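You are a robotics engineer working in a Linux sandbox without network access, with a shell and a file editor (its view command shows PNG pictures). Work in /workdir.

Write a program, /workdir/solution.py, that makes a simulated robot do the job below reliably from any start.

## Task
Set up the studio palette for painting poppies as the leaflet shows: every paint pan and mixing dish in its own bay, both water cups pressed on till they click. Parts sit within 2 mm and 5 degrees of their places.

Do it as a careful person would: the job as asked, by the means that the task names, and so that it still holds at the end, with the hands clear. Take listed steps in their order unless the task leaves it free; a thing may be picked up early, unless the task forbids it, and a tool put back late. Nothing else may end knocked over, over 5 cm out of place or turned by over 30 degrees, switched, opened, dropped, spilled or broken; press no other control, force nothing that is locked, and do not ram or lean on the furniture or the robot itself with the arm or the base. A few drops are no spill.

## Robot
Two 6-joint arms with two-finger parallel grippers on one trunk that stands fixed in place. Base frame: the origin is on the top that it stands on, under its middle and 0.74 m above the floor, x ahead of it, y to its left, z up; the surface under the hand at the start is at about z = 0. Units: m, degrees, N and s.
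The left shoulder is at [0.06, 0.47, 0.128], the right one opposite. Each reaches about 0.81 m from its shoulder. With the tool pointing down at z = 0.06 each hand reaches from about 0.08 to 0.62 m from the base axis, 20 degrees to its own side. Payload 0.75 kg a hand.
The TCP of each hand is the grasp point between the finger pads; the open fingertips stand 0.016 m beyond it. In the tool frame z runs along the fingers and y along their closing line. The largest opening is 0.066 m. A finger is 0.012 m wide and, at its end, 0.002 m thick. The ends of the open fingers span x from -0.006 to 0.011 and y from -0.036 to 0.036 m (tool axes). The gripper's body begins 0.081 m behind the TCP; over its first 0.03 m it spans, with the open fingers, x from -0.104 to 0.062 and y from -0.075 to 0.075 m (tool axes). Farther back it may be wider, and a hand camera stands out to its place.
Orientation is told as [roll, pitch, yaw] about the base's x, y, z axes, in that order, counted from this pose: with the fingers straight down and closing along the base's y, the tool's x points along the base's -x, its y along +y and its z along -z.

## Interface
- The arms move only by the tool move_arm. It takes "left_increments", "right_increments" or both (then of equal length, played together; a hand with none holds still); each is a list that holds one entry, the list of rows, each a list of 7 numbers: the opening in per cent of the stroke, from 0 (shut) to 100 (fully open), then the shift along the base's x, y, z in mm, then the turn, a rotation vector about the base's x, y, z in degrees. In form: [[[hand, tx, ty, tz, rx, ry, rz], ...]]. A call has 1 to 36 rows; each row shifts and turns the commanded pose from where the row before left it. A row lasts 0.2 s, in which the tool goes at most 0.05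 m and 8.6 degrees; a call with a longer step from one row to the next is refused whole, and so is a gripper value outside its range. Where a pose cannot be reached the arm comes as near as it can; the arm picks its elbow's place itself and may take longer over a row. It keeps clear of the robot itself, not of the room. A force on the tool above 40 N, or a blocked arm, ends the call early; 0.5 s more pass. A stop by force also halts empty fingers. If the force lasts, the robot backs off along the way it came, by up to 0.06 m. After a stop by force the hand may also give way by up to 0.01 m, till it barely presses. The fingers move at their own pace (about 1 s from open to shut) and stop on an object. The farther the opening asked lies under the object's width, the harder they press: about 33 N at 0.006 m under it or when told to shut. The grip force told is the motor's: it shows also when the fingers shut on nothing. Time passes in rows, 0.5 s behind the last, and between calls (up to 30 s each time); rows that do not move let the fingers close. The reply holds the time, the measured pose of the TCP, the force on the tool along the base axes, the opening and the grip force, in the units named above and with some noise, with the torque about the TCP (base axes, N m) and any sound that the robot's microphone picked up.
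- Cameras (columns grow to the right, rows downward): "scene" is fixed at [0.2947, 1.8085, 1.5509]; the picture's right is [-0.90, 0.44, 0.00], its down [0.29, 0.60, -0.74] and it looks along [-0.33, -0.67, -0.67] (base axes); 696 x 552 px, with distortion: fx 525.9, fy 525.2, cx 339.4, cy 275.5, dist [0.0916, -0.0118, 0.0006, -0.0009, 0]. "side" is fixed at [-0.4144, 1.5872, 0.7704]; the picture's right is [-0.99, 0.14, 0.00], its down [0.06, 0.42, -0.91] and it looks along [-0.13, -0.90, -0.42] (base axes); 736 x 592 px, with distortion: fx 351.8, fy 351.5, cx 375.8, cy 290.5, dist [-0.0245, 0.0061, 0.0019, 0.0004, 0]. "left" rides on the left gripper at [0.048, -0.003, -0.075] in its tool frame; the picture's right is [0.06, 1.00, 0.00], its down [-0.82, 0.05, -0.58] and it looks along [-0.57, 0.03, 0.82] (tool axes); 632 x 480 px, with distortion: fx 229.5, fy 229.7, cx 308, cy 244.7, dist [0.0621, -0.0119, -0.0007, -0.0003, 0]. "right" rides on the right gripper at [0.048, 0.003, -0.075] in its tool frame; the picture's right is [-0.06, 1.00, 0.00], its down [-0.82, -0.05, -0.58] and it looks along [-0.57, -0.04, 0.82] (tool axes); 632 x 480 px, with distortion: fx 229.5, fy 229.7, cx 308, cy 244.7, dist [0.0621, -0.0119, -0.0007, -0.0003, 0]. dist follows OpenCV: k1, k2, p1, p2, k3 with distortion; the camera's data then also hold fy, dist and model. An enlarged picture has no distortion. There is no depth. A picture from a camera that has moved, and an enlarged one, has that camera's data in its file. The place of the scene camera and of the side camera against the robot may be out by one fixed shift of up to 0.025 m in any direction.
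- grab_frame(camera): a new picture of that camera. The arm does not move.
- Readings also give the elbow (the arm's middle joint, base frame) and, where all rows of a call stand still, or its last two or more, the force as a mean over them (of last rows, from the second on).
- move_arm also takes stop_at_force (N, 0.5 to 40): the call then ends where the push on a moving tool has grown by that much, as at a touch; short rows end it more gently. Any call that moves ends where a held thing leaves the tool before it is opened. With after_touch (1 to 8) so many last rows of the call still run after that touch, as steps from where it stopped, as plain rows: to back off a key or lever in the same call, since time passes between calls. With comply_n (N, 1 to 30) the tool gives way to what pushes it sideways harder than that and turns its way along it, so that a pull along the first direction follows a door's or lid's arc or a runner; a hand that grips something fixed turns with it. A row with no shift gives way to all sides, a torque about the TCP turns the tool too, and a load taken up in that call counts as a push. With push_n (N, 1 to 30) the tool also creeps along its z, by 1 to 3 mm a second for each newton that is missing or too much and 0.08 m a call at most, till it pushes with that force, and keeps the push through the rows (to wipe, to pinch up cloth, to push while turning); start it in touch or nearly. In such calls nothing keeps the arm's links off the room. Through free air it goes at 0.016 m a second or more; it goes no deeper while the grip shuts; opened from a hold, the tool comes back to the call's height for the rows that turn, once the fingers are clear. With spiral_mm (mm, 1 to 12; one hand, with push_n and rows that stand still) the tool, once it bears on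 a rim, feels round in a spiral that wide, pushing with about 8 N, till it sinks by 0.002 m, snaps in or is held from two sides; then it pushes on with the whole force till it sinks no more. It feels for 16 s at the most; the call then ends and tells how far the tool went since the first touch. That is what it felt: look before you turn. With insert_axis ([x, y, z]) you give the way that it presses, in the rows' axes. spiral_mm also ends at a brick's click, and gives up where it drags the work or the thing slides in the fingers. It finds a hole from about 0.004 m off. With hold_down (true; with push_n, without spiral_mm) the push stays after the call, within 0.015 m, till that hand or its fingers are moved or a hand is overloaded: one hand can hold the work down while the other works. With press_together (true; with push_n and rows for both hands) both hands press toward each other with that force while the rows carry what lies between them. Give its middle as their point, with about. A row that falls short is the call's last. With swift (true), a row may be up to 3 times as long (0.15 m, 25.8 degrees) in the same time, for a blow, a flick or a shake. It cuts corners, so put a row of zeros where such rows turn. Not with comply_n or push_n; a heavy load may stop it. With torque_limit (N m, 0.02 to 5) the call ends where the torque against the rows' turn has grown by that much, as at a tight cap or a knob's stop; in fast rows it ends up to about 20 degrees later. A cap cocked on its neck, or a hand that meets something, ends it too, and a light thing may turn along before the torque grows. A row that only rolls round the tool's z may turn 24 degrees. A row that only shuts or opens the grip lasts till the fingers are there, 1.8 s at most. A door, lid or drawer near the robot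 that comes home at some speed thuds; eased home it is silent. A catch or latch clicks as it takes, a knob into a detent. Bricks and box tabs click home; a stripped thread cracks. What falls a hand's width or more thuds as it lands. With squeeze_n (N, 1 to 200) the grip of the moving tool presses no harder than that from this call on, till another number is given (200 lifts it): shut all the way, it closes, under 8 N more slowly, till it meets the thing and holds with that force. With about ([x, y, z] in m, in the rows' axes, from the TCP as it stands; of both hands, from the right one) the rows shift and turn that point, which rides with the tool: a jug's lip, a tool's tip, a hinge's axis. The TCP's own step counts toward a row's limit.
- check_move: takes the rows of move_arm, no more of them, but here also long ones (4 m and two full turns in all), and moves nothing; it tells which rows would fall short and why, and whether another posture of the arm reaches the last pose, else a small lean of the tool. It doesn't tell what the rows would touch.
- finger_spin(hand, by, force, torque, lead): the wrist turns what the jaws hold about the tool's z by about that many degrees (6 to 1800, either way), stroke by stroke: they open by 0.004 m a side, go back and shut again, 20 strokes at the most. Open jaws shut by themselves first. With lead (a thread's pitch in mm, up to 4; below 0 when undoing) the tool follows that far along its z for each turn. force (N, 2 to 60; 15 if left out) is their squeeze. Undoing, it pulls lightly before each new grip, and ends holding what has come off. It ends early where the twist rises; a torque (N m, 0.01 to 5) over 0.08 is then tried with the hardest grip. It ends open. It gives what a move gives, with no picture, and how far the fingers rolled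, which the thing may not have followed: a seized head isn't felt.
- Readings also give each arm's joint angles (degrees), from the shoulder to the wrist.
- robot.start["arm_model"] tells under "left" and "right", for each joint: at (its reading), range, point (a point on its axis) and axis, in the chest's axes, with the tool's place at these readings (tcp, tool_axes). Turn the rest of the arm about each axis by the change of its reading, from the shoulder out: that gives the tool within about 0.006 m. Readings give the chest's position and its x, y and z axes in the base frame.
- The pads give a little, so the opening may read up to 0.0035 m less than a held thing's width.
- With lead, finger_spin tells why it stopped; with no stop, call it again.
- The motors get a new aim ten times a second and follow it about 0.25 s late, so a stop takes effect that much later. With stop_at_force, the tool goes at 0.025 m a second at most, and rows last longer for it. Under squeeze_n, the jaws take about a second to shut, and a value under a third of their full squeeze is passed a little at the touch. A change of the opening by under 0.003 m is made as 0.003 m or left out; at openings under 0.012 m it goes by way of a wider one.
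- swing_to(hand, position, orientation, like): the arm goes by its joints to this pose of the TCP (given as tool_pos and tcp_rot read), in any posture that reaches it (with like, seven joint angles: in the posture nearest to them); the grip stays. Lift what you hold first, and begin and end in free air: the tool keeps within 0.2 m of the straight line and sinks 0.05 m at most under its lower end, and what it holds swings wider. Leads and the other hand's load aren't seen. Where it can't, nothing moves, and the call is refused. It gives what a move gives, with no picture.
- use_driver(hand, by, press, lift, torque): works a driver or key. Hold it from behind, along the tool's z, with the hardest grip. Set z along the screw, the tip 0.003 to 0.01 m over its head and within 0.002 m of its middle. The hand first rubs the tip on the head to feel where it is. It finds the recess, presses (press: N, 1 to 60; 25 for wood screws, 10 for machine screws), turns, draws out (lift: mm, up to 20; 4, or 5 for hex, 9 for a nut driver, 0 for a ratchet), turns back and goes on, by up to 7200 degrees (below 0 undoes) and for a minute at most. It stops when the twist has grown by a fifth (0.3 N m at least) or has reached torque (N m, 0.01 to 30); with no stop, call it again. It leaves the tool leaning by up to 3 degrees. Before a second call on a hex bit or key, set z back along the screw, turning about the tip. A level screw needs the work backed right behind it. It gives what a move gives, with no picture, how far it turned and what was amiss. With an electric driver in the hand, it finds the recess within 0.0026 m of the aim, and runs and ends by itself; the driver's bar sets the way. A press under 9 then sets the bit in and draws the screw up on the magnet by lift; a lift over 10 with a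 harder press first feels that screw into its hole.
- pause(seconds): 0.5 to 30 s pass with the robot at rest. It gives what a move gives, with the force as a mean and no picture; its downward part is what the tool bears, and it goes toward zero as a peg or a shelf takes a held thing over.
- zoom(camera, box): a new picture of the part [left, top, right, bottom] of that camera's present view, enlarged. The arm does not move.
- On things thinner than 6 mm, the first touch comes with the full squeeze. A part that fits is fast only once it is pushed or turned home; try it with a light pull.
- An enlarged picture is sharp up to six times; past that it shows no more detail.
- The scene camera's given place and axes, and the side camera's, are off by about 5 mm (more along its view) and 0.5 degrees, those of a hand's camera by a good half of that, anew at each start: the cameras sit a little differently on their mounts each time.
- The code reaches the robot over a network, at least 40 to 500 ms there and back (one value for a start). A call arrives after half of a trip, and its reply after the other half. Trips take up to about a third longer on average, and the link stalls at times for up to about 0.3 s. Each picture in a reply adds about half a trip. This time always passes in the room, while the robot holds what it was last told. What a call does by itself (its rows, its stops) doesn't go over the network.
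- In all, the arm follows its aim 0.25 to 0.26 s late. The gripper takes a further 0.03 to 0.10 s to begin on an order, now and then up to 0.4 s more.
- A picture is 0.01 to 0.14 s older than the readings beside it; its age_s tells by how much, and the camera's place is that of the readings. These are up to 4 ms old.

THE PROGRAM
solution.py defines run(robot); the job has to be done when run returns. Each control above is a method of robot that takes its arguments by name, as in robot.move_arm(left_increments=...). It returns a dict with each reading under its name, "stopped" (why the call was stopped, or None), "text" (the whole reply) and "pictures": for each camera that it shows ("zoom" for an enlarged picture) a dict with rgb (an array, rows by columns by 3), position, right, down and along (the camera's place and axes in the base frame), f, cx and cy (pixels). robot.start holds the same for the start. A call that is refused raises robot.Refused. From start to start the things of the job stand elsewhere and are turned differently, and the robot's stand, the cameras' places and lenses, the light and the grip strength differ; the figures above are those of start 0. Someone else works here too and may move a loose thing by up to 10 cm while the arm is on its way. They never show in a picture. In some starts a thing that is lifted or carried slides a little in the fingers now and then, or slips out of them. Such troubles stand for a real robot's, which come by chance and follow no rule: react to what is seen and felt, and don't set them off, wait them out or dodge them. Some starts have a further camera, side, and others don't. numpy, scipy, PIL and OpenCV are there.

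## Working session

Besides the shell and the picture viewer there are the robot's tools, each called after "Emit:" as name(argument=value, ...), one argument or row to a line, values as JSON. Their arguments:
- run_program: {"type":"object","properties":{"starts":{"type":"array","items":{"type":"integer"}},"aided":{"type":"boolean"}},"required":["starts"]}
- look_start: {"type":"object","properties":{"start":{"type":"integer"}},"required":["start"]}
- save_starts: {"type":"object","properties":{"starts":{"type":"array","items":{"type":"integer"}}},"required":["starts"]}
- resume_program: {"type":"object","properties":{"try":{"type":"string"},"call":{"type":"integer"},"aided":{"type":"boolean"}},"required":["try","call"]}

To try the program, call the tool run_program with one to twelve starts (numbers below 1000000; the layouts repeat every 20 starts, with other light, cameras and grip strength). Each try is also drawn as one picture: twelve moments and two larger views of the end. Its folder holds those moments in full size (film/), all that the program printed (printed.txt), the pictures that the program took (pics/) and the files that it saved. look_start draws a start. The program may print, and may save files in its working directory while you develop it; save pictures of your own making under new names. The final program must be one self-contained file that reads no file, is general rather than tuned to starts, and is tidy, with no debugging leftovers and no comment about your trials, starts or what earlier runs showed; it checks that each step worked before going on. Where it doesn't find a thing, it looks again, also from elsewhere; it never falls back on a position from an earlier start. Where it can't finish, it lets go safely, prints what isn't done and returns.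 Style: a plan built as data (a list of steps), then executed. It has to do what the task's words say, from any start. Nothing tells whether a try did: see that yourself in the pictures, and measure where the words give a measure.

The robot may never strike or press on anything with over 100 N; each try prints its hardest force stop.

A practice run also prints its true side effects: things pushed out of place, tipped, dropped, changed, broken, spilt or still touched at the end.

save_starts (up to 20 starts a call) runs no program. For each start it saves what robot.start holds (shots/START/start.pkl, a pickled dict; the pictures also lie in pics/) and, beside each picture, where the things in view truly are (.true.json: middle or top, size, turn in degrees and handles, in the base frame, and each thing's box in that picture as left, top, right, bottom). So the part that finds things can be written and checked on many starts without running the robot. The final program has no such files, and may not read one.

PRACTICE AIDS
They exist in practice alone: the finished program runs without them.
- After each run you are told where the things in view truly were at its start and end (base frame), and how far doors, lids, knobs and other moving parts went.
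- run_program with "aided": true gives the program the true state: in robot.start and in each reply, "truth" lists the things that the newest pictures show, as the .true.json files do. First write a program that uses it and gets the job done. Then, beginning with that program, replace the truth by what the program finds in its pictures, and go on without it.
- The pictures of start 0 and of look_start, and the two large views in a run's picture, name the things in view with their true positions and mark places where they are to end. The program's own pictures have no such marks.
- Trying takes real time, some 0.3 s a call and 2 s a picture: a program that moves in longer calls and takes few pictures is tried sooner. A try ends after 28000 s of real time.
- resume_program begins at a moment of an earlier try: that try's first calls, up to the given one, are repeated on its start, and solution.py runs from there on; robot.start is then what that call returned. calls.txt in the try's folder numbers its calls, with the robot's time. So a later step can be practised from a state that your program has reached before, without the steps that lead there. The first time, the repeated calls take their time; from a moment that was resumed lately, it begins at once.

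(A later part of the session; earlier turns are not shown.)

```bash
cd /workdir; cat dev/p3_things.py dev/p4_arm.py
```

```text
# ---------------------------------------------------------------- the palette and its parts

PALETTE_SIZE, PALETTE_TOP, BAY_FLOOR = (0.246, 0.176), 0.013, 0.007
PEG_RADIUS, PEG_TOP = 0.006, 0.020
LOOSE = [0.05, 0.05, 0.05, 0.2, 0.2, 0.2]
LYING = [0.02, 0.02, 0.5 * MM, 0.15 * DEG, 0.15 * DEG, 0.2]
FALLEN = [0.01, 0.01, 0.01, 0.25, 0.25, 0.2]
LEANS = [frame(turn(angle * DEG)) for turn, angle in ((rx, 0), (rx, 22), (rx, -22), (ry, 22), (ry, -22))]


def paleness(view):
    return np.exp(-np.ptp(cv2.GaussianBlur(view.colour, (0, 0), 0.6) - view.tint, axis=2)).astype(np.float32)


class Part:
    """A loose part. Its origin is the middle of its underside; place is where that goes on the palette."""

    floor, tip, play, squeeze = BAY_FLOOR, 8.5 * MM, 1.8 * MM, 25

    def __init__(self, name, place, colour):
        self.name, self.place, self.colour = name, place, np.array(colour)
        self.pose, self.on_palette = None, self.seat(np.eye(4))
        self.sure = self.seated = self.clicked = False
        self.misses = []
        self.radius = np.linalg.norm(self.footprint()[0])

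    def seat(self, palette):
        return palette @ shift(*self.place, self.floor)

    def top(self, pose):
        return apply(pose, [0, 0, self.size[2]])

    def alike(self, pose):
        """The poses in which it looks the same."""
        return [pose @ level(0, 0, turn * DEG) for turn in range(0, 360, self.period)]

    def images(self, view):
        return [view.light]

    def socket(self):
        """The edges of its empty place on the palette."""
        return rectangle(np.add(self.size[:2], MM), PALETTE_TOP, 3 * MM, 1.5 * MM, self.place)

    def footprint(self):
        return np.array([[1, 1, 0], [1, -1, 0], [-1, -1, 0], [-1, 1, 0]]) * self.size / 2

    def corners(self, pose):
        return apply(pose, np.r_[self.footprint(), self.footprint() + [0, 0, self.size[2]]])

    def fit(self, views, guesses, slack, reaches):
        """The best fit of its outlines from these first guesses."""
        layers = [self.images(view) for view in views]

        def sights(guess):
            return [(view, *pair) for view, images in zip(views, layers)
                    for pair in zip(images, self.outlines(apply(inverse(guess), view.pose[:3, 3])))]

        return max((track(sights(guess), guess, slack, reaches) for guess in guesses), key=lambda fit: fit.share)

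    def spot(self, view, near, slack):
        guesses = search(view, self.images(view)[0], self.rim, near, (0.014, 0.014), 0.7 * MM, self.askew, 3)
        return self.fit([view], [near, *guesses], slack, [1.5 * MM, MM, 0.5 * MM])

    def find(self, view, near):
        """Where it lies on the same plane as near, if that is within a finger's width of it."""
        fit = self.spot(view, near, LYING)
        found, eye = inverse(near) @ fit.pose, apply(inverse(near), view.pose[:3, 3])
        top = eye + (self.top(found) - eye) * (eye[2] - self.size[2]) / (eye[2] - self.top(found)[2])
        return Fit(near @ level(top[0], top[1], yaw_of(found)), fit.count, fit.share)

    def measure(self, views, near):
        """Where it lies, how high and how it leans, if its top is about where that of near is."""
        top, down = level(*self.top(near)[:2], yaw_of(near), self.top(near)[2]), shift(z=-self.size[2])
        return self.fit(views, [near, *(top @ lean @ down for lean in LEANS)], FALLEN, [4 * MM, 3 * MM, 2 * MM, MM, 0.6 * MM])

    def rests(self, pose, seat):
        """Whether it is down in its seat; if it is not, an edge of it is up on the rim or on the peg."""
        off = inverse(seat) @ pose
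        return (np.linalg.norm(self.top(off)[:2]) < 6 * MM and abs(wrap(yaw_of(off), self.period * DEG)) < 10 * DEG
                and apply(off, self.footprint())[:, 2].max() < 3.8 * MM)


class Pan(Part):
    size, turns, period, dip = (0.026, 0.036, 0.016), (0, 90), 180, 2.8 * MM
    rim, askew = rectangle((0.0228, 0.0328), 0.0161, MM, 2.5 * MM), np.arange(-15, 16, 3) * DEG

    def images(self, view):
        return [view.light if np.linalg.norm(hue(self.colour)) < 0.1 else paleness(view)]

    def outlines(self, eye):
        """The paint lies a little lower than the rim, which hides its near edges."""
        edges = self.rim.only(slice(None))
        edges.points[((eye - edges.points) * edges.normals).sum(1) < 0, 2] -= 0.6 * MM
        return [edges]


class Dish(Part):
    size, turns, period, dip = (0.082, 0.056, 0.016), (0, 180), 360, 4.2 * MM
    rim = (rectangle((0.077, 0.051), 0.0155, 1.5 * MM, 5 * MM)
           + rectangle((0.081, 0.055), 0.0155, 1.5 * MM, 6 * MM, outward=-1))
    askew = np.arange(-9, 10, 1.5) * DEG

    def __init__(self, name, place, colour, dividers=()):
        super().__init__(name, place, colour)
        self.walls = [-0.036, *dividers, 0.036]

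    def outlines(self, eye):
        """The rim, and as much of the bright floor as the walls leave in sight."""
        floor = rectangle((0.0704, 0.0443), 0.0043, 1.5 * MM, 2 * MM, outward=-1)
        over = floor.points + (eye - floor.points) * 0.012 / (eye[2] - 0.0043)
        seen = (np.digitize(over[:, 0], self.walls) == np.digitize(floor.points[:, 0], self.walls))
        return [rectangle((0.079, 0.053), 0.0154, 1.5 * MM, 5 * MM, ridge=True)
                + floor.only(seen & (np.abs(over[:, 1]) < 0.023))]


class Cup(Part):
    size, turns, period = (0.042, 0.042, 0.038), (0,), 15
    floor, tip, play, squeeze = PALETTE_TOP, 16 * MM, 2.5 * MM, 200
    rim, askew = circle(0.0184, 0.0372, 90), [0.0]

    def images(self, view):
        return [view.colour[..., 2].copy(), view.colour[..., 0].copy()]

    def outlines(self, eye):
        """The mouth shows in the blue; the far side of the rim and the near side of the wall show in the red."""
        rim, wall = circle(0.021, 0.0372, 90), circle(0.0208, 0.0065, 90)
        toward = rim.normals @ eye
        return [self.rim, rim.only(toward < -0.35 * math.hypot(eye[0], eye[1])) + wall.only(toward > 0.027)]

    def find(self, view, near):
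        """Where it stands, and how high, which the size of its mouth tells."""
        return self.spot(view, near, [0.02, 0.02, 2 * MM, 1e-4, 1e-4, 1e-4])

    def socket(self):
        return circle(PEG_RADIUS, PEG_TOP, 24, self.place)

    def footprint(self):
        return circle(self.size[0] / 2, 0, 16).points


def palette_outline(parts):
    outline = rectangle(PALETTE_SIZE, PALETTE_TOP, 3 * MM, 12 * MM, outward=-1)
    return sum((part.socket() for part in parts if not part.seated), outline)


def paint_outlines(view, parts, palette):
    """The edges of the paint in the seated pans, in the palette's frame."""
    return [part.outlines(apply(inverse(palette @ part.on_palette), view.pose[:3, 3]))[0].only(slice(0, None, 3))
            .moved(part.on_palette) for part in parts if part.seated and isinstance(part, Pan)]


def palette_sights(view, parts, palette):
    """What shows where the palette is: its own edges, where no part hides them, and the paint in its pans."""
    solids = [part.corners(part.seat(palette) if part.seated else part.pose) for part in parts if part.seated or part.sure]
    sights, paints = [(view.without(solids), view.light, palette_outline(parts))], paint_outlines(view, parts, palette)
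    return sights + [(view, paleness(view), sum(paints[1:], paints[0]))] if paints else sights


def find_palette(view, parts, around, half, turns):
    """The palette as the camera sees it, without trusting the camera's pose."""
    outline = sum(paint_outlines(view, parts, around), palette_outline(parts))
    fits = [track([(view, view.light, outline)], guess, LOOSE, [6 * MM, 5 * MM, 4 * MM, 3 * MM, 2 * MM, MM])
            for guess in search(view, view.light, outline, around, half, 3 * MM, turns, 12)]
    return max(fits, key=lambda fit: fit.count * (fit.share - 0.5))


def leaflet_parts():
    """The parts in the leaflet's order; colours are logarithms of red, green and blue against the table's."""
    plain = [[0.10, -0.03, -0.07], [0.10, 0.01, -0.11], [0.07, 0.03, -0.10]]
    divided = [[-0.05, -0.01, 0.06], [0.07, 0.03, -0.10], [0.02, -0.02, 0.00]]
    return [Pan("scarlet pan", (-0.099, 0.062), (0.22, -0.95, -1.09)),
            Pan("rose pan", (-0.063, 0.062), (0.24, -0.53, -0.15)),
            Pan("sienna pan", (-0.027, 0.062), (-0.38, -0.90, -1.26)),
            Pan("orange pan", (0.009, 0.062), (0.29, -0.35, -1.45)),
            Pan("lemon pan", (0.045, 0.062), (0.28, 0.14, -2.04)),
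            Pan("grey pan", (-0.099, -0.062), (-0.60, -0.62, -0.61)),
            Pan("ultramarine pan", (-0.063, -0.062), (-1.09, -0.88, -0.06)),
            Pan("turquoise pan", (-0.027, -0.062), (-1.18, -0.09, -0.06)),
            Pan("sap green pan", (0.009, -0.062), (-0.81, -0.28, -1.09)),
            Pan("violet pan", (0.045, -0.062), (-0.48, -1.01, -0.20)),
            Dish("plain dish", (-0.0715, 0.0), plain),
            Dish("divided dish", (0.0175, 0.0), divided, dividers=(-0.0125, 0.0125)),
            Cup("first water cup", (0.095, 0.04), (-1.18, -0.93, -0.71)),
            Cup("second water cup", (0.095, -0.04), (-1.18, -0.93, -0.71))]

# ---------------------------------------------------------------- an arm

STROKE = 0.066
SIGHT = np.array([-math.sin(8 * DEG), 0, math.cos(8 * DEG)])
STIFFNESS = np.array([100, 230, 300, 78, 37, 10])
SAG = np.array([0, 2.1, 1.55, 8, 5, 0]) * DEG
FRICTION = np.array([0.11, 0, 0, 0.2, 0.21, 0.19]) * DEG
LOADED_FRICTION = np.array([0, 1.54, 1.36, 0, 0, 0]) * DEG
PACE = np.array([3.5, 2, 3, 7, 7, 7]) * DEG
LOADS = (8, 13, 18, 22, 26, 30, 34)


class Trouble(Exception):
    """A step did not work."""


def paced(path):
    """The path of joint angles, without its start, in steps that the joints follow closely."""
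    return [q for a, b in zip(path, path[1:])
            for q in np.linspace(a, b, 1 + max(1, math.ceil(np.max(np.abs(b - a) / PACE))))[1:]]


class Arm:
    """One arm, commanded in true poses: it makes up for its joints' errors and for their friction."""

    def __init__(self, robot, side):
        self.robot, self.side = robot, side
        self.errors = np.zeros(6)
        self.base, self.mount = np.eye(4), np.eye(4)
        self.sense = self.pushed = self.stuck = np.zeros(6)
        self.learnt = np.zeros((2, 6))
        self.opening, self.tint, self.heard = STROKE, np.zeros(3), ""
        self.read(robot.start)
        self.aim, self.astray = self.reading, True
        self.camera = inverse(self.reading) @ View(robot.start["pictures"][side]).told

    def read(self, reply):
        self.reply = reply
        turn = Rotation.from_euler("xyz", reply[self.side + "_tcp_rot"], degrees=True).as_matrix() @ DOWN
        self.reading = frame(turn, reply[self.side + "_tool_pos"])
        self.joints = joints_for(self.side, self.reading)
        self.width = reply[self.side + "_gripper_width"]
        self.heard += str(reply.get("heard") or "")

    @property
    def pose(self):
        return self.tool(self.joints)

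    @property
    def clicked(self):
        return "snap" in self.heard or "click" in self.heard

    def tool(self, q):
        """Where the tool truly is when the joints read q."""
        return self.base @ tool_at(self.side, q + self.errors)

    def solve(self, pose):
        """What the joints read when the tool truly is at that pose."""
        return joints_for(self.side, inverse(self.base) @ pose) - self.errors

    def send(self, aims, **options):
        """Play these commanded poses, one to a row. A call that ends early or short leaves the aim astray."""
        rows = []
        for aim in aims:
            for pose in between(self.aim, aim, 0.049, 8.4 * DEG):
                way = np.round((pose[:3, 3] - self.aim[:3, 3]) / MM, 1)
                spin = np.round(Rotation.from_matrix(pose[:3, :3] @ self.aim[:3, :3].T).as_rotvec(degrees=True), 1)
                self.aim = frame(Rotation.from_rotvec(spin, degrees=True).as_matrix() @ self.aim[:3, :3],
                                 self.aim[:3, 3] + way * MM)
                rows.append([round(100 * self.opening / STROKE, 1), *way.tolist(), *spin.tolist()])
        for first in range(0, len(rows), 36):
            self.read(self.robot.move_arm(**{self.side + "_increments": [rows[first:first + 36]]}, **options))
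            if self.reply["stopped"] or any("out of reach" in key for key in self.reply):
                self.astray, self.sense, self.stuck = True, np.zeros(6), np.zeros(6)
                self.aim = tool_at(self.side, self.joints + self.lead(self.joints))
                raise Trouble(self.reply["stopped"] or "the arm fell short")

    def levers(self, q):
        """For each joint, the lever of the arm's weight and that of a downward push of the tool."""
        def heights(angles):
            elbow, wrist, tool = skeleton(self.side, angles + self.errors)
            return np.array([0.3 * elbow[2] + 0.7 * wrist[2] + 0.3 * tool[2, 3], tool[2, 3]])

        return np.transpose([(heights(q) - heights(q + 1e-4 * axis)) / 1e-4 for axis in np.eye(6)])

    def lead(self, q):
        """How far ahead each joint must be told to go, for its sag and its friction."""
        weight = self.levers(q)[0]
        return (self.sense * (FRICTION + LOADED_FRICTION * np.abs(weight)) - SAG * weight
                + (self.learnt * [1 + self.sense, 1 - self.sense]).sum(0) / 2)

    def push(self, load):
        """Bear straight down with that force on what the tool rests on."""
        q, lever = self.joints, self.levers(self.joints)[1]
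        self.sense, self.stuck = np.clip(lever / 0.05, -1, 1), np.zeros(6)
        self.send([tool_at(self.side, q + self.lead(q) + load * lever / STIFFNESS)] * 4)

    def press(self):
        """Bear down harder and harder, till something clicks or the robot stops, and ease off."""
        with contextlib.suppress(Trouble):
            for load in LOADS:
                if not self.clicked:
                    self.push(load)
            self.push(0)

    def follow(self, path, rest=2, touching=False):
        """Run through joint readings. A move that touches nothing teaches how the joints lag."""
        start = last = self.joints
        aims, stuck = [], self.stuck
        for q in paced([start, *path]):
            self.sense, last = np.clip(self.sense + (q - last) / (0.08 * DEG), -1, 1), q
            stuck = stuck * (np.abs(self.sense) == 1) * (self.sense * self.pushed > 0)
            extra = stuck * np.exp(-(np.abs(q - start) / (0.8 * DEG)) ** 2)
            aims.append(tool_at(self.side, q + self.lead(q) + extra))
        self.send(aims + aims[-1:] * rest)
        miss = np.clip(last - self.joints + extra, -0.6 * DEG, 0.6 * DEG) * (np.abs(self.sense) == 1)
        miss *= not (touching or self.astray)
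        lesson = 0.2 * miss * (np.abs(self.joints - start) > 0.5 * DEG)
        self.learnt += lesson * [self.sense > 0, self.sense < 0]
        self.stuck, self.pushed = miss - lesson, self.sense

    def settle(self, pose, across, upward, tries=6):
        """Nudge the joints till the tool is that near to the pose. Tells whether it got there."""
        for left in reversed(range(tries + 1)):
            off = (self.pose - pose)[:3, 3]
            if math.hypot(off[0], off[1]) < across and abs(off[2]) < upward:
                return True
            if left:
                self.follow([self.solve(shift(z=np.clip(off[2], -upward / 2, upward / 2)) @ pose)], rest=1)
        return False

    def line(self, *poses, step=0.03, **options):
        path, last = [], self.pose
        for pose in poses:
            path += [self.solve(part) for part in between(last, pose, step, 200 * step * DEG)]
            last = pose
        self.follow(path, **options)

    def sweep(self, pose):
        """Go to a pose with all joints turning evenly."""
        self.follow([self.solve(pose)])

    def swing(self, pose):
        """Go to a pose by the robot's own means, after which its commanded pose is known."""
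        angles = Rotation.from_matrix(pose[:3, :3] @ DOWN).as_euler("xyz", degrees=True)
        self.read(self.robot.swing_to(hand=self.side, position=pose[:3, 3].tolist(), orientation=angles.tolist(),
                                      like=list(self.reply[self.side + "_joint angles"])))
        if self.reply["stopped"]:
            self.aim = self.reading
            raise Trouble(self.reply["stopped"])
        self.aim, self.astray = pose, False

    def regain(self):
        """In free air: make sure of the commanded pose, if it has gone astray."""
        if self.astray:
            with contextlib.suppress(self.robot.Refused):
                self.swing(self.aim)

    def fingers(self, opening, **options):
        self.opening = min(STROKE, opening)
        self.send([self.aim] * 4, **options)

    def look(self, box=None):
        reply = (self.robot.grab_frame(camera=self.side) if box is None
                 else self.robot.zoom(camera=self.side, box=[float(edge) for edge in box]))
        view = View(reply["pictures"][self.side if box is None else "zoom"], masked=box is None)
        view.joints = joints_for(self.side, view.told @ inverse(self.camera))
        return self.place(view)

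    def place(self, view):
        view.tool, view.tint = self.tool(view.joints), self.tint
        view.pose = view.tool @ self.camera @ self.mount
        return view

    def look_at(self, point, radius):
        """An enlarged picture that holds everything within radius of the point."""
        lens = self.robot.start["pictures"][self.side]
        height, width = lens["rgb"].shape[:2]
        local = apply(inverse(self.pose @ self.camera @ self.mount), point)
        local[2] = max(local[2], 0.02)
        middle = local[:2] / local[2] * lens["f"] + [lens["cx"], lens["cy"]]
        tall = np.clip(radius * lens["f"] * np.linalg.norm(local) / local[2] ** 2, height / 10, height / 2.4)
        half = np.array([tall * width / height, tall])
        middle = np.clip(middle, half, [width, height] - half)
        return self.look([*(middle - half), *(middle + half)])

    def calibrate(self, sights, palette):
        """Fit the arm's stand, joint errors and camera mount to (joint readings, palette in the camera) pairs.

        Gives the palette's pose anew, and each pair's misfit.
        """
        spread = np.r_[np.array([6, 6, 3]) * MM, np.array([0.3, 0.3, 1.5, 0.5, 0.5, 3, 3, 3]) * DEG,
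                       [4 * MM] * 3, [0.3 * DEG] * 3, 0.05, 0.05, 0.15]
        foot = shift(*SHOULDER[self.side])

        def unpack(z):
            x = z * spread
            return (foot @ from_vector(x[:6]) @ inverse(foot), np.r_[0, x[6:11]], from_vector(x[11:17]),
                    palette @ level(*x[17:]))

        def misfit(z):
            base, errors, mount, lying = unpack(z)
            rows = [z]
            for q, seen in sights:
                miss = inverse(lying) @ base @ tool_at(self.side, q + errors) @ self.camera @ mount @ seen
                rows.append(to_vector(miss) / ([0.25 * MM] * 3 + [0.06 * DEG] * 3))
            return np.concatenate(rows)

        result = least_squares(misfit, least_squares(misfit, np.zeros(20)).x, loss="soft_l1", f_scale=2, max_nfev=20)
        self.base, self.errors, self.mount, lying = unpack(result.x)
        return lying, np.abs(result.fun[20:].reshape(-1, 6)).max(1)


def aimed(wrist, target, yaw, aside, camera):
    """The tool pose with that wrist point whose camera has the target in its free field, aside of the middle."""
    sight, turn = rx(aside) @ SIGHT, facing(yaw)
    for _ in range(8):
        pose = frame(turn, wrist + WRIST_TO_TCP * turn[:, 2])
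        way = target - (pose @ camera)[:3, 3]
        turn = Rotation.from_rotvec(0.6 * np.cross(turn @ sight, way / np.linalg.norm(way))).as_matrix() @ turn
    return frame(turn, wrist + WRIST_TO_TCP * turn[:, 2])


def eyeing(eye, target, yaw, camera):
    """The tool pose that puts the camera at eye, with the target in its free field."""
    turn = Rotation.align_vectors([target - eye], [facing(yaw) @ SIGHT])[0].as_matrix() @ facing(yaw)
    return frame(turn, eye - turn @ camera[:3, 3])
```

```bash
cd /workdir; cat dev/p5_chart.py dev/p6_plan.py
```

```text
# ---------------------------------------------------------------- the table from above

CELL = 2 * MM
CORNER, CELLS = np.array([-0.04, -0.8]), (801, 421)
GROUND = np.dstack([np.indices(CELLS)[::-1].transpose(1, 2, 0) * CELL + CORNER, np.zeros(CELLS)])
MIDDLE = shift(*GROUND[CELLS[0] // 2, CELLS[1] // 2])
LEAFLET_SIZE, LEAFLET_LEAN = (0.195, 0.42, 0.27), 27 * DEG
TALL = 1.0


def cells_of(points):
    column, row = np.moveaxis(np.round((points[..., :2] - CORNER) / CELL).astype(int), -1, 0)
    return row.clip(0, CELLS[0] - 1), column.clip(0, CELLS[1] - 1)


def area(pose, corners, margin=0.0):
    """The cells under a level shape."""
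    mask = np.zeros(CELLS, np.uint8)
    cv2.fillConvexPoly(mask, np.round((apply(pose, corners)[:, :2] - CORNER) / CELL * 16).astype(np.int32), 1, shift=4)
    return widened(mask, margin) > 0


def widened(image, margin):
    return cv2.dilate(image, cv2.getStructuringElement(cv2.MORPH_ELLIPSE, (2 * round(margin / CELL) + 1,) * 2))


def palette_area(palette, margin=0.0):
    return area(palette, np.array([[1, 1, 0], [1, -1, 0], [-1, -1, 0], [-1, 1, 0]]) * [*PALETTE_SIZE, 0] / 2, margin)


def robot_heights():
    """The arms' feet with their plates, and the pole between them."""
    heights = np.zeros(CELLS, np.float32)
    for foot, steps in ((SHOULDER["left"], ((0.115, 0.012), (0.075, 0.2))), (SHOULDER["right"], ((0.115, 0.012), (0.075, 0.2))),
                        (np.zeros(3), ((0.06, 0.03), (0.03, TALL)))):
        for radius, height in steps:
            heights[np.linalg.norm((GROUND - foot)[..., :2], axis=2) < radius] = height
    return heights


def median(layers):
    """Over the first axis, leaving out what is not a number. Sorts the layers."""
    layers.sort(0)
    count = np.isfinite(layers).sum(0)[None]
    return sum(np.take_along_axis(layers, np.maximum(k, 0), 0)[0] for k in ((count - 1) // 2, count // 2)) / 2


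def table_tint(views):
    """The hue that one camera gives to the bare table."""
    flats = [view.flatten(view.colour, shift(0.3, 0), (0.2, 0.45), 8 * MM) for view in views]
    return np.median(np.concatenate([hue(flat[valid]) for flat, valid in flats]), 0)


def against_table(view):
    """The picture's colours, counted from that of the bare table."""
    flat, valid = view.flatten(view.colour, shift(*view.pose[:2, 3]), (0.3, 0.3), 8 * MM)
    colours = flat[valid] - view.tint
    bare = np.argsort(np.linalg.norm(hue(colours), axis=1))[:1 + len(colours) // 3]
    return (view.colour - view.tint - np.median(colours[bare])).astype(np.float32)


class Chart:
    """Several views laid over each other on a level plane at that height."""

    def __init__(self, views, height):
        layers = np.empty((len(views), *CELLS, 3), np.float32)
        for layer, view in zip(layers, views):
            flat, valid = view.flatten(against_table(view), MIDDLE @ shift(z=height), MIDDLE[:2, 3] - CORNER, CELL)
            valid &= np.linalg.norm(GROUND[..., :2] - view.pose[:2, 3], axis=2) < 1.2 * view.pose[2, 3]
            layer[:] = np.where(valid[..., None], flat, np.nan)
        colour = median(layers)
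        self.valid = np.isfinite(colour[..., 0])
        self.colour = np.nan_to_num(colour).astype(np.float32)
        self.light = self.colour.mean(2)
        self.vivid = np.linalg.norm(hue(self.colour), axis=2)

    def mean(self, pose, size):
        """The colour of a rectangle."""
        grid = np.stack([*np.meshgrid(*(np.linspace(-s / 2, s / 2, 9) for s in size)), np.zeros((9, 9))], -1)
        return self.colour[cells_of(apply(pose, grid))].mean((0, 1))

    def find(self, image, outline, turns, keep, where):
        border = outline.cells(CELL)
        found = matches(np.pad(image, border, "edge"), np.pad(self.valid & where, border), outline, CELL, turns, keep)
        return [(score, MIDDLE @ pose) for score, pose in found]


def spaced(found, gap, taken=()):
    """Of finds in the order of their merit, those that keep that gap from all better ones and from the taken."""
    kept = []
    for score, pose in found:
        if all(apart(pose, other) > gap for other in [*taken, *(pose for _, pose in kept)]):
            kept.append((score, pose))
    return kept


def paired(parts, poses, costs, limit):
    """Give each part the pose that suits it, at the least cost for all."""
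    costs = np.minimum(np.reshape(costs, (len(parts), len(poses))), limit)
    return {parts[i]: poses[k] for i, k in zip(*linear_sum_assignment(costs)) if costs[i, k] < limit}


def find_cups(chart, cups, where, palette):
    blue = np.exp(-(np.linalg.norm(hue(chart.colour - cups[0].colour), axis=2) / 0.2) ** 2) * (chart.light < -0.4)
    blue = cv2.GaussianBlur((blue * where).astype(np.float32), (0, 0), 6)
    peaks = np.argwhere((blue == ndimage.maximum_filter(blue, 15)) & (blue > 0.4))
    poses = [shift(*GROUND[tuple(peak)]) for peak in peaks]
    known = [cup.seat(palette) if cup.pose is None else cup.pose for cup in cups]
    return paired(cups, poses, [[apart(last, pose) ** 2 for pose in poses] for last in known], 2.0)


def find_pans(chart, pans, where, palette):
    found = chart.find(0.7 * chart.light - chart.vivid, rectangle((0.0235, 0.0335), 0, CELL, CELL),
                       np.arange(0, 180, 6) * DEG, 60, where)
    found = [(score, pose) for score, pose in spaced(found, 0.02) if score > 0.4]
    colours = [chart.mean(pose, (0.012, 0.02)) for _, pose in found]
    costs = [[colour_gap(colour, pan.colour) + 1 - score for colour, (score, _) in zip(colours, found)] for pan in pans]
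    return paired(pans, [pose for _, pose in found], costs, 0.85)


def colour_gap(seen, paint):
    """How unlike a paint a colour is; the paint may shine, which makes it paler."""
    shining = np.log(np.exp(paint) + np.linspace(-0.02, 0.3, 17)[:, None])
    return np.min(np.linalg.norm(hue(seen - shining), axis=1) + 0.4 * np.abs((seen - shining).mean(1)))


def find_dishes(chart, dishes, where, palette):
    rim = rectangle((0.0746, 0.0486), 0, CELL, 4 * MM) + rectangle((0.0834, 0.0574), 0, CELL, 4 * MM, outward=-1)
    found = spaced(chart.find(chart.light, rim, np.arange(0, 180, 3) * DEG, 20, where), 0.05)

    def cost(dish, pose):
        stains = np.array([chart.mean(pose @ shift(x), (0.014, 0.02)) for x in (-0.024, 0, 0.024)])
        return 2 * np.linalg.norm(hue(stains) - dish.colour)

    def right_way_round(dish, pose):
        return min(pose, pose @ level(0, 0, math.pi), key=functools.partial(cost, dish))

    costs = [[cost(dish, right_way_round(dish, pose)) + 0.6 - score for score, pose in found] for dish in dishes]
    pairs = paired(dishes, [pose for _, pose in found], costs, 0.5)
    return {dish: right_way_round(dish, pose) for dish, pose in pairs.items()}


def find_parts(chart, parts, where, palette):
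    """The poses of those parts that the chart shows within where."""
    found = {}
    for kind, finder in ((Cup, find_cups), (Pan, find_pans), (Dish, find_dishes)):
        wanted = [part for part in parts if isinstance(part, kind)]
        found.update(finder(chart, wanted, where, palette) if wanted else {})
        for part, pose in found.items():
            where = where & ~area(pose, part.footprint(), 4 * MM * (kind is Cup))
    return found


def find_walls(chart):
    """Heights: tall from where the table ends, at the back and at both sides."""
    heights, other = np.zeros(CELLS, np.float32), chart.colour[..., 0] - chart.colour[..., 2] > 0.07
    ahead = (GROUND[..., 0] > 0.2) & chart.valid
    for along, axis in ((GROUND[..., 0], 0), (GROUND[..., 1], 1), (-GROUND[..., 1], 1)):
        share = (other & ahead).sum(axis) / np.maximum(ahead.sum(axis), 50)
        lines = along.mean(axis)
        ends = lines[(share > 0.85) & (lines > 0.5)]
        heights[along > ends.min(initial=math.inf) - 6 * MM] = TALL
    return heights


def find_leaflets(chart, where):
    """Heights: the slopes of the leaflets that stand on the table."""
    paper = 0.15 * (np.clip((chart.colour[..., 0] - chart.colour[..., 2]) / 0.08, 0, 1) + np.clip(chart.light / 0.2, -1, 1))
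    foot = rectangle((0.06, LEAFLET_SIZE[1]), 0, CELL, CELL, (0.03, 0), outward=-1)
    found = chart.find(paper, foot.only(foot.normals[:, 0] > -0.5), np.arange(-15, 15.1, 0.75) * DEG, 12, where)
    heights = np.zeros(CELLS, np.float32)
    for score, pose in spaced(found, LEAFLET_SIZE[1]):
        x, y, _ = np.moveaxis(apply(inverse(pose), GROUND) + [CELL, 0, 0], -1, 0)
        under = (x > 0) & (x < LEAFLET_SIZE[0]) & (np.abs(y) < LEAFLET_SIZE[1] / 2 + CELL) & (score > 0.36)
        heights[under] = np.minimum(x[under] / math.tan(LEAFLET_LEAN), LEAFLET_SIZE[2]) + MM
    return heights


def find_clutter(views, chart, where):
    """Heights: how far up the other things reach, which is where nearly all views see the same strong colour."""
    def striking(colour):
        return (np.linalg.norm(hue(colour), axis=-1) > 0.15) | (colour.mean(-1) < -0.9)

    feet = ndimage.binary_opening(striking(chart.colour) & where, np.ones((4, 4)))
    near = (widened(feet.astype(np.uint8), 0.016) > 0) & where
    levels, cells = np.arange(0.012, 0.25, 0.004), np.argwhere(near)
    images, heights = [against_table(view) for view in views], np.zeros(CELLS, np.float32)
    for first in range(0, len(cells), 500):
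        batch = tuple(cells[first:first + 500].T)
        pixels = [view.pixels(GROUND[batch][:, None] + levels[:, None] * [0, 0, 1]) for view in views]
        colours = np.array([np.where(view.shows(spots)[..., None], sample(image, spots), np.nan)
                            for view, image, spots in zip(views, images, pixels)])
        usual, seen = median(colours.copy()), np.isfinite(colours[..., 0]).sum(0)
        agreed = (striking(colours) & (np.linalg.norm(hue(colours - usual), axis=-1) < 0.25)).sum(0)
        heights[batch] = np.where((seen >= 4) & (agreed >= 0.85 * seen), levels + 0.006, 0).max(1)
    return np.maximum(widened(heights, CELL), feet * np.float32(0.012))


# ---------------------------------------------------------------- room to move

JOINT_LIMITS = np.array([[-150, -60, 36, -115, 10, -165], [150, 68, 150, 115, 121, 165]]) * DEG
LONGEST_SPAN = 0.585
TILTS = (-35, -24, -12, 0, 10, 18, 24, 30, 35)
FINGER_GAP, CARRY, HOVER, ROOM = 5 * MM, 0.03, 0.055, 0.022
REGRIP = 3.0
DETOURS = sorted(itertools.product((0, 0.012, 0.025, 0.045, 0.07, 0.11, 0.16, 0.22), (False, True), (0, 0.06, -0.08)),
                 key=lambda way: way[0] + 0.04 * way[1] + abs(way[2]))


class Relief:
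    """The heights of all that stands on the table."""

    RINGS = np.array([0, 2, 4, 6, 10, 14, 20, 30, 44, 60]) * MM

    def __init__(self, heights):
        self.heights = heights
        self.layers = np.dstack([widened(heights, ring) for ring in self.RINGS])

    def gaps(self, points):
        """How far each point is from the nearest thing, as far as the widest ring tells."""
        above = points[:, 2:] - self.layers[cells_of(points)]
        return np.maximum(above, np.r_[0, self.RINGS[:-1]]).min(1).clip(max=self.RINGS[-1])


def block(xs, ys, zs):
    """Points on the edges and faces of a box, given in millimetres."""
    steps = [np.linspace(low, high, 2 + (high - low) // 22) for low, high in (xs, ys, zs)]
    return np.array(list(itertools.product(*steps))) * MM


HAND_BODY = np.r_[block((-19, 17), (-75, 75), (-96, -75)), block((-27, 25), (-75, 75), (-104, -102)),
                  block((38, 59), (-10, 10), (-92, -68)), block((-110, -55), (-21, 21), (-135, -86))]


@functools.cache
def hand_shape(opening):
    """Points on the hand in its tool frame, and how much room each of them needs."""
    fingers = [(0.003 + across * min(0.005 + 0.33 * back, 0.028),
                side * (opening / 2 + outer * min(0.002 + 0.47 * back, 0.03)), 0.016 - back)
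               for back in np.array([0, 4, 8, 14, 22, 32, 45, 60, 75]) * MM
               for across, side, outer in itertools.product((-1, 0, 1), (-1, 1), (0, 1))]
    points = np.r_[fingers, HAND_BODY]
    return points, np.clip(1.5 * MM + 0.07 * (0.016 - points[:, 2]), 0, 6 * MM)


def link_gap(side, q, relief):
    """The room left round the forearm and the elbow."""
    elbow, wrist, tool = skeleton(side, q)
    corner = SHOULDER[side] + rz(q[0]) @ ry(q[1]) @ [0, 0, UPPER_ARM[2]]
    shares = np.linspace(0, 1, 8)[:, None]
    points = np.r_[wrist + shares[:4] * 0.18 * tool[:3, 2], wrist + shares * (elbow - wrist), [corner]]
    return relief.gaps(points).min() - 0.034


def within_limits(side, q, give=0.0):
    """Whether the joints can take these readings, and the robot lets the hand come that close to the arm's foot."""
    x, y, z = (apply(tool_at(side, q), HAND_BODY) - SHOULDER[side] * [1, 1, 0]).T
    return bool(np.all(q > JOINT_LIMITS[0] - give * 5 * DEG) and np.all(q < JOINT_LIMITS[1] + give * 4 * DEG)
                and np.all(np.hypot(x, y) > np.interp(z, (0.085, 0.125), (0.117, 0.077)) - give * 3 * MM))


def strain(arm, pose, relief, opening):
    """How awkward a pose is for the arm: stretched, or close to things. Infinite where it cannot be taken."""
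    q = arm.solve(pose)
    if not within_limits(arm.side, q):
        return math.inf
    points, needs = hand_shape(opening)
    crowding = needs / np.maximum(relief.gaps(apply(pose, points)), 1e-6)
    tips, body = crowding[needs < 3 * MM].max(), crowding[needs >= 3 * MM].max()
    links = 6 * MM / max(link_gap(arm.side, q + arm.errors, relief), 1e-6)
    if max(tips, body, links) > 1:
        return math.inf
    stretched, straight = max(0, (55 * DEG - q[2]) / (15 * DEG)), max(0, (30 * DEG - q[4]) / (20 * DEG))
    return stretched ** 2 + straight ** 2 + 2 * tips ** 2 + 5 * max(body, links) ** 2


def raised(arm, pose, height, pull=0.0):
    """The pose lifted by height, and drawn toward the shoulder by pull or as far as the arm's length asks."""
    wrist = apply(pose, [0, 0, -WRIST_TO_TCP]) + [0, 0, height] - SHOULDER[arm.side]
    out = math.hypot(wrist[0], wrist[1])
    pull = max(pull, out - math.sqrt(max(LONGEST_SPAN ** 2 - wrist[2] ** 2, 0.01)))
    return shift(*(-pull * wrist[:2] / out), height) @ pose


def heading(tool):
    """The way that the hand's camera looks, across the table."""
    return math.atan2(-tool[0, 1], tool[1, 1])


def arc(side, a, b):
    """Poses from a (left out) to b on which the wrist swings round the shoulder and the hand stays upright."""
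    def polar(pose):
        x, y, z = apply(pose, [0, 0, -WRIST_TO_TCP]) - SHOULDER[side]
        bearing = math.atan2(y, x)
        yaw = bearing + wrap(heading(pose) - bearing)
        return np.r_[math.hypot(x, y), bearing, z, yaw, to_vector(frame(rz(-yaw) @ pose[:3, :3] @ DOWN))[3:]]

    start, way = polar(a), polar(b) - polar(a)
    length = np.linalg.norm(way[:3] * [1, start[0] + max(way[0], 0), 1])
    count = max(1, math.ceil(length / 0.025), math.ceil(np.linalg.norm(way[3:]) / (7 * DEG)))
    poses = []
    for k in range(1, count + 1):
        out, bearing, z, yaw, *lean = start + way * k / count
        axes = rz(yaw) @ Rotation.from_rotvec(lean).as_matrix() @ DOWN
        poses.append(frame(axes, SHOULDER[side] + rz(bearing) @ [out, 0, z] + WRIST_TO_TCP * axes[:, 2]))
    return poses


def route(arm, start, end, relief, opening, load=np.empty((0, 3))):
    """The simplest way between two poses that leaves room round the arm and the points of its load."""
    points = np.r_[hand_shape(opening)[0], load]

    def room(pose):
        q = arm.solve(pose)
        if not within_limits(arm.side, q, give=1):
            return -0.01
        return min(relief.gaps(apply(pose, points)).min(), link_gap(arm.side, q + arm.errors, relief))

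    def share(pose):
        """Of the room that is wanted, which is less near the ends if there is less at the ends."""
        wanted = min(ROOM, *(least + 0.25 * np.linalg.norm(to_vector(inverse(other) @ pose) * ([1] * 3 + [0.05] * 3))
                             for other, least in ends))
        return (room(pose) + 0.011) / (wanted + 0.009)

    def stop(pose, height, pull, upright):
        pose = frame(facing(heading(pose)), pose[:3, 3]) if upright else pose
        return raised(arm, pose, max(0, height - pose[2, 3]), pull)

    ways, ends = [], [(pose, max(room(pose), -0.008)) for pose in (start, end)]
    for rise, upright, pull in DETOURS:
        height = min(start[2, 3], end[2, 3]) + rise
        stops = [start, stop(start, height, pull, upright), stop(end, height, pull, upright), end]
        poses = [pose for a, b in zip(stops, stops[1:]) for pose in arc(arm.side, a, b)]
        ways.append((min(map(share, poses)), poses))
        if ways[-1][0] >= 1:
            return poses
    least, poses = max(ways, key=lambda way: way[0])
    if least < 0.5:
        raise Trouble("there is no free way for the arm")
    return poses


class Grip:
    """One way for an arm to hold a part: turned against it, and tilted about the line between the fingers."""

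    def __init__(self, arm, part, turn, tilt, along=0.0, roll=0.0):
        self.arm, self.turn, self.tilt, self.plain = arm, turn, tilt, along == roll == 0
        self.width = part.size[0] if turn == 90 else part.size[1]
        self.opening = min(STROKE, self.width + 2 * FINGER_GAP)
        axes = rz(turn * DEG) @ rx(roll * DEG) @ facing(0, tilt * DEG)
        tips = rz(turn * DEG) @ [along * part.size[0], 0, part.tip + 0.005 * abs(math.sin(tilt * DEG))]
        self.tool = frame(axes, tips - axes @ [0.003, 0, 0.016])

    def effort(self, pose, relief, opening):
        """For taking the part up at that pose, or for setting it down."""
        total = 0.8 * (self.tilt / 35) ** 2 + (0 if self.plain else 1)
        for height, weight in ((0, 1), (CARRY / 2, 0.1), (HOVER, 0.1)):
            if total < math.inf:
                total += weight * strain(self.arm, self.over(pose, height), relief, opening)
        return total

    def resembles(self, other):
        return self.arm is other.arm and self.turn == other.turn and abs(self.tilt - other.tilt) < 8

    def over(self, pose, height):
        """The tool's pose that far above the part."""
        tool = pose @ shift(z=height) @ self.tool
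        return raised(self.arm, tool, 0) if height > CARRY else tool


def efforts(part, pose, grips, relief, gap=FINGER_GAP):
    """For each grip: the least effort at that pose, and how the part is then thought to be turned."""
    return {grip: min(((grip.effort(alike, relief, min(grip.opening, grip.width + 2 * gap)), alike)
                       for alike in part.alike(pose)), key=lambda option: option[0]) for grip in grips}


def bare_spots(part, relief):
    """Poses on the bare table where the part could wait, first those that both arms reach well."""
    free = cv2.distanceTransform((relief.heights == 0).astype(np.uint8), cv2.DIST_L2, 5)[::5, ::5] * CELL
    points = GROUND[::5, ::5]
    reach = np.array([np.linalg.norm(points - shoulder, axis=2) for shoulder in SHOULDER.values()])
    fit = (free > part.radius + 0.016) & (points[..., 0] > 0.1) & (reach.min(0) > 0.25)
    merit = (np.minimum(free, 0.07) - reach.max(0))[fit]
    best = [(0, shift(*point)) for point in points[fit][np.argsort(-merit)[:500]]]
    return [spot @ level(0, 0, turn * DEG) for _, spot in spaced(best, 0.055)[:10] for turn in range(0, part.period, 30)]


def onward(part, seat, grips, relief, spots):
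    """For each grip: the least effort left till the part is seated, and where to set it down next."""
    best = dict.fromkeys(grips, (math.inf, None))
    best.update(efforts(part, seat, [grip for grip in grips if grip.plain], relief, 3 * MM))
    stops = [efforts(part, spot, grips, relief) for spot in spots]
    for stop in 2 * stops:
        rest = REGRIP + min(stop[grip][0] + best[grip][0] for grip in grips)
        best.update({grip: (stop[grip][0] + rest, stop[grip][1]) for grip in grips
                     if stop[grip][0] + rest < best[grip][0]})
    return best


def choose_grip(part, seat, arms, relief):
    """The best grip, the pose that the part is then thought to have, and all grips; None if no hand can take it."""
    grips = [Grip(arm, part, *way) for arm in arms for way in itertools.product(part.turns, TILTS)]
    for attempt in ("direct", "by way of the table", "with an odd grip"):
        if attempt == "with an odd grip":
            odd = [Grip(arm, part, *way) for arm in arms
                   for way in itertools.product(part.turns, TILTS, (0, 0.22, -0.22), (0, 6, -6))]
            here = efforts(part, part.pose, [grip for grip in odd if not grip.plain], relief)
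            grips += sorted(here, key=lambda grip: here[grip][0])[:12]
        here = efforts(part, part.pose, grips, relief)
        rest = onward(part, seat, grips, relief, [] if attempt == "direct" else bare_spots(part, relief))
        total = {grip: here[grip][0] + rest[grip][0] + 2 * sum(map(grip.resembles, part.misses)) for grip in grips}
        best = min(grips, key=total.get)
        if total[best] < REGRIP + (2 if attempt == "direct" else 6):
            break
    return (best, here[best][1], grips) if total[best] < math.inf else None
```

```bash
cd /workdir; sed -n 1,260p dev/p7_job.py
```

```text
# ---------------------------------------------------------------- a part in a hand

RIM = PALETTE_TOP - BAY_FLOOR
PEG_MISSES = np.array([(0, 0), (1, 0), (-1, 0), (0, 1), (0, -1), (1, 1), (-1, -1), (1, -1), (-1, 1)]) * 1.5 * MM


class Hold:
    """A part in a hand: inside is its pose in the tool frame, chances how often it may yet be offered to its seat."""

    def __init__(self, part, grip, grips):
        self.part, self.grip, self.grips, self.arm, self.chances = part, grip, grips, grip.arm, 2
        self.width, self.arm.heard = self.arm.width, ""
        if not -4.5 * MM < self.width - grip.width < 2 * MM:
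            raise Trouble(f"the fingers did not close on the {part.name}")
        self.inside = inverse(self.arm.pose) @ part.pose
        view = self.look()
        fit = part.find(view, part.pose)
        if fit.share < 0.45:
            raise Trouble(f"the {part.name} is not seen between the fingers")
        self.inside = self.seen = inverse(view.tool) @ fit.pose
        self.seen = inverse(view.tool) @ self.sighted(view, 0).pose

    @property
    def pose(self):
        return self.arm.pose @ self.inside

    @property
    def lost(self):
        return self.arm.width < 0.5 * self.width

    def tool(self, pose):
        return pose @ inverse(self.inside)

    def bring(self, *poses, **options):
        self.arm.line(*map(self.tool, poses), **options)

    def poise(self, pose, across):
        """Come to rest at that pose, in free air."""
        self.bring(pose, step=0.008)
        if not self.arm.settle(self.tool(pose), across, 1.5 * MM, 8) and self.off(pose)[2] > 2.2 * MM:
            raise Trouble(f"something is in the way of the {self.part.name}")

    def off(self, pose):
        """Where the part is, counted from that pose."""
        return (inverse(pose) @ self.pose)[:3, 3]

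    def look(self):
        return self.arm.look_at(self.part.top(self.pose), self.part.radius + 0.012)

    def sighted(self, view, turn):
        """Fit the part as it can slide between flat pads: along them, and turning on them by about turn."""
        start, closing = view.tool @ self.seen, rz(self.grip.turn * DEG)[:, 1] ** 2 > 0.5
        slack = np.r_[np.where(closing, 0.3 * MM, 3 * MM), np.where(closing, turn / 3 + 0.01 * DEG, 0.2 * DEG)]
        guesses = [shift(z=-drop * MM) @ start @ from_vector(np.r_[0, 0, 0, closing * angle])
                   for drop in (0, 3, 7) for angle in sorted({0, turn, -turn}, key=abs)]
        return self.part.fit([view], guesses, slack, [3 * MM, 2 * MM, MM, 0.5 * MM])

    def check(self):
        """See whether the part has slid in the fingers. It slides downward, and its distance is seen least well."""
        view = self.look()
        before, straight, turned = view.tool @ self.seen, self.sighted(view, 0), self.sighted(view, 12 * DEG)
        askew = turned.share > straight.share + 0.2 and lean_of(inverse(before) @ turned.pose) > 5 * DEG
        fit = turned if askew else straight
        if fit.share < 0.45:
            raise Trouble(f"the {self.part.name} is not seen between the fingers")
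        slide = inverse(before) @ fit.pose
        if not askew:
            ray = apply(inverse(before), view.pose[:3, 3]) - [0, 0, self.part.size[2]]
            likely, blur = np.diag([0.4, 0.4, 3]) ** 2, 0.02 * np.eye(3) + 1.4 * np.outer(ray, ray) / (ray @ ray)
            slide = shift(*likely @ np.linalg.solve(likely + blur, slide[:3, 3]))
        if askew or np.linalg.norm(slide[:3, 3]) > MM:
            self.inside, self.seen = self.inside @ slide, inverse(view.tool) @ fit.pose

    def set_down(self, pose):
        """Lower the part onto the table. Tells whether it got as low as it should."""
        self.poise(shift(z=8 * MM) @ pose, 3 * MM)
        self.bring(pose, step=0.003)
        return self.arm.settle(self.tool(pose), 8 * MM, 2 * MM, 1)

    def ease_in(self, seat, relief):
        """Dip one corner into the bay, slide it against the bay's corner, and let the rest of the part follow."""
        part = self.part

        def at(corner, ahead, height, lean=1.0):
            slopes = lean * part.dip * np.array(corner) / part.size[:2]
            return seat @ frame(ry(slopes[0]) @ rx(-slopes[1]), (*(ahead * np.array(corner)), height))

        corners = sorted(itertools.product((1, -1), (1, -1)), key=lambda corner: strain(
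            self.arm, self.tool(at(corner, -MM, RIM)), relief, self.grip.width))
        for corner in corners[:2]:
            self.poise(at(corner, -3 * MM, RIM + part.dip + 3.5 * MM), 1.3 * MM)
            self.bring(at(corner, -3 * MM, 4 * MM), step=0.003, touching=True)
            for ahead, lean in ((1.5 * MM, 1), (2.5 * MM, 0.6), (4 * MM, 0.6)):
                height = self.off(seat)[2]
                if height > RIM + part.dip:
                    break
                self.bring(at(corner, ahead, height - 0.3 * MM, lean), at(corner, ahead, 1.5 * MM, 0.6),
                           step=0.002, touching=True)
                if self.off(seat)[2] < RIM - 1.3 * MM:
                    ahead = np.clip(self.off(seat)[:2] * corner - 0.3 * MM, -2 * MM, 2 * MM)
                    for depth in (0.5 * MM, 2 * MM):
                        self.bring(at(corner, ahead, -depth, 0), step=0.008, touching=True)
                        if self.off(seat)[2] < 1.5 * MM:
                            return
                    self.check()
                    if self.off(seat)[2] < 1.5 * MM:
                        return
            self.bring(shift(z=RIM + 7 * MM - self.off(seat)[2]) @ self.pose, step=0.005, touching=True)
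        raise Trouble(f"the {part.name} does not go into its bay")

    def slip_on(self, seat):
        """Lower a cup over its peg, and press it as hard as the grip allows."""
        for aside in PEG_MISSES:
            aim = seat @ shift(*aside)
            self.poise(shift(z=10 * MM) @ aim, 0.8 * MM)
            self.bring(aim, step=0.003, touching=True)
            if self.off(seat)[2] < 4.2 * MM or self.arm.clicked:
                return self.arm.press()
        raise Trouble(f"the {self.part.name} does not find its peg")


# ---------------------------------------------------------------- the job

PARKED = (0.33, 0.44, 0, 0)
LOOKOUTS = [(0.36, 0.15, 0, 0), (0.47, 0.2, 0, 15), (0.46, 0.4, 0, 15), (0.34, 0.44, -90, -12),
            (0.34, 0.27, -90, 0), (0.32, 0.1, -90, 0), (0.17, 0.2, 0, -5), (0.28, 0.44, 0, -12)]
STANCES = [(0.16, 0, 0.40, 0, 0), (0.12, 8, 0.36, 55, 15), (0.10, -8, 0.36, -55, -15), (0.27, 0, 0.36, -35, 10),
           (0.27, -12, 0.34, 35, -15), (0.08, 0, 0.34, 100, 0), (0.2, -20, 0.40, -90, 0)]


def lookout(arm, x, y, yaw, tilt):
    """A pose high over the table, given for the left arm and mirrored for the right."""
    sign = np.sign(SHOULDER[arm.side][1])
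    return frame(facing(sign * yaw * DEG, tilt * DEG), (x, sign * y, 0.3))


def stance(arm, palette, back, swing, height, yaw, aside):
    """A pose that shows the palette, with the wrist that far short of it, swung aside and at that height."""
    shoulder = SHOULDER[arm.side]
    way, sign = palette[:3, 3] - shoulder, np.sign(shoulder[1])
    bearing = math.atan2(way[1], way[0])
    out = np.clip(math.hypot(way[0], way[1]) - back, 0.25, math.sqrt(0.575 ** 2 - (height - shoulder[2]) ** 2))
    wrist = shoulder + rz(bearing - sign * swing * DEG) @ [out, 0, height - shoulder[2]]
    return aimed(wrist, palette[:3, 3], bearing + sign * yaw * DEG, sign * aside * DEG, arm.camera)


class Job:
    def __init__(self, robot):
        self.arms = [Arm(robot, side) for side in ("right", "left")]
        self.parts, self.palette, self.fixed, self.ground = leaflet_parts(), None, robot_heights(), None
        self.busy, self.hold, self.troubled = None, None, False

    # ---- moving

    def relief(self, without=None):
        heights = np.maximum(self.fixed, palette_area(self.palette) * np.float32(PALETTE_TOP))
        for part in self.parts:
            if isinstance(part, Cup):
                heights[area(part.seat(self.palette), circle(PEG_RADIUS, 0, 8).points)] = PEG_TOP
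        for part in self.parts:
            if part is not without and part.pose is not None:
                top = np.float32(part.corners(part.pose)[:, 2].max())
                heights = np.maximum(heights, area(part.pose @ shift(z=part.size[2] / 2), part.footprint()) * top)
        return Relief(heights)

    def travel(self, arm, pose):
        """Move a hand, with what it holds, after the other one has made room."""
        if self.busy not in (None, arm):
            self.travel(self.busy, lookout(self.busy, *PARKED))
        self.busy, part, load = arm, None, np.empty((0, 3))
        if self.hold:
            part, load = self.hold.part, apply(self.hold.inside, self.hold.part.footprint())
        way = route(arm, arm.pose, pose, self.relief(part), round(max(arm.width, arm.opening), 3), load)
        arm.follow([arm.solve(step) for step in way])
        arm.regain()

    def rise(self, height):
        """Draw the busy hand straight up till its tool point is at least that high."""
        arm = self.busy
        if arm and arm.pose[2, 3] < height - 5 * MM:
            missing = height - arm.pose[2, 3]
            arm.line(shift(z=min(missing, CARRY)) @ arm.pose, raised(arm, arm.pose, missing), step=0.012)
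        if arm:
            arm.regain()

    def recover(self):
        """After a trouble: get the hand into free air, and let go unless it holds its part well."""
        arm, hold = self.busy, self.hold
        if hold and hold.lost:
            hold.part.pose, self.hold = flat(hold.pose), None
        elif hold and arm.clicked:
            self.release(hold.part.floor)
        if self.hold:
            hold.chances -= 1
            self.rise(arm.pose[2, 3] + CARRY + hold.part.floor - hold.pose[2, 3])
        elif arm:
            if arm.opening == 0:
                arm.fingers(arm.width + 2 * FINGER_GAP)
            self.rise(0.09)
        self.troubled = False

    def clear_hands(self):
        if self.hold:
            self.put_aside()
        if self.busy:
            self.travel(self.busy, lookout(self.busy, *PARKED))

    # ---- finding things

    def get_bearings(self):
        """Find the palette, and learn from several looks at it where each hand and its camera truly are."""
        self.busy, views = None, {arm: [] for arm in self.arms}
        for arm in self.arms:
            arm.swing(lookout(arm, *PARKED))
        first, second = (self.learn(arm, views[arm]) for arm in self.arms)
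        gap = to_vector(inverse(first) @ second)
        if apart(first, second) > 0.04 or abs(gap[5]) > 6 * DEG:
            raise Trouble("the arms disagree about the palette")
        self.palette = flat(first @ from_vector(gap / 2))
        for arm, palette in zip(self.arms, (first, second)):
            arm.base, arm.tint = self.palette @ inverse(palette) @ arm.base, table_tint(views[arm])
        self.chart([arm.place(view) for arm in self.arms for view in views[arm]])

    def learn(self, arm, views):
        """Calibrate one arm and take its share of the looks at the table. Gives the palette's pose as it sees it."""
        palette, sights = None, []
        for place in LOOKOUTS:
            arm.sweep(lookout(arm, *place))
            views.append(arm.look())
            if palette is None:
                fit = find_palette(views[-1], self.parts, shift(0.35), (0.25, 0.38), np.arange(0, 360, 4) * DEG)
                if fit.share > 0.8 and fit.count > 250:
                    palette, _ = arm.calibrate([(views[-1].joints, inverse(views[-1].pose) @ fit.pose)], flat(fit.pose))
        if palette is None:
            raise Trouble("the palette is not in sight")
        for place in STANCES:
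            arm.sweep(stance(arm, palette, *place))
            view = arm.look()
            views.append(view)
            fit = find_palette(view, self.parts, palette, (0.05, 0.05), np.arange(-12, 13, 3) * DEG)
            if fit.share > 0.85 and fit.count > 250:
                sights.append((view.joints, inverse(view.pose) @ fit.pose))
                palette, misfits = arm.calibrate(sights, palette)
        arm.sweep(lookout(arm, *PARKED))
        if len(sights) < 5 or misfits.max() > 8:
            raise Trouble("the looks at the palette do not agree")
        return palette

    def chart(self, views):
        """Find the walls, the leaflets, the parts and whatever else stands on the table."""
        table, own = Chart(views, 0), robot_heights()
        beside = ~palette_area(self.palette, 4 * MM) & (own == 0)
        room = np.maximum.reduce([own, find_walls(table), find_leaflets(table, beside)])
        self.ground = room == 0
        for part, pose in find_parts(Chart(views, 0.016), self.parts, self.ground & beside, self.palette).items():
            part.pose, part.sure = pose, True
        where = beside & (widened(room, 0.01) == 0)
        for part in self.parts:
```

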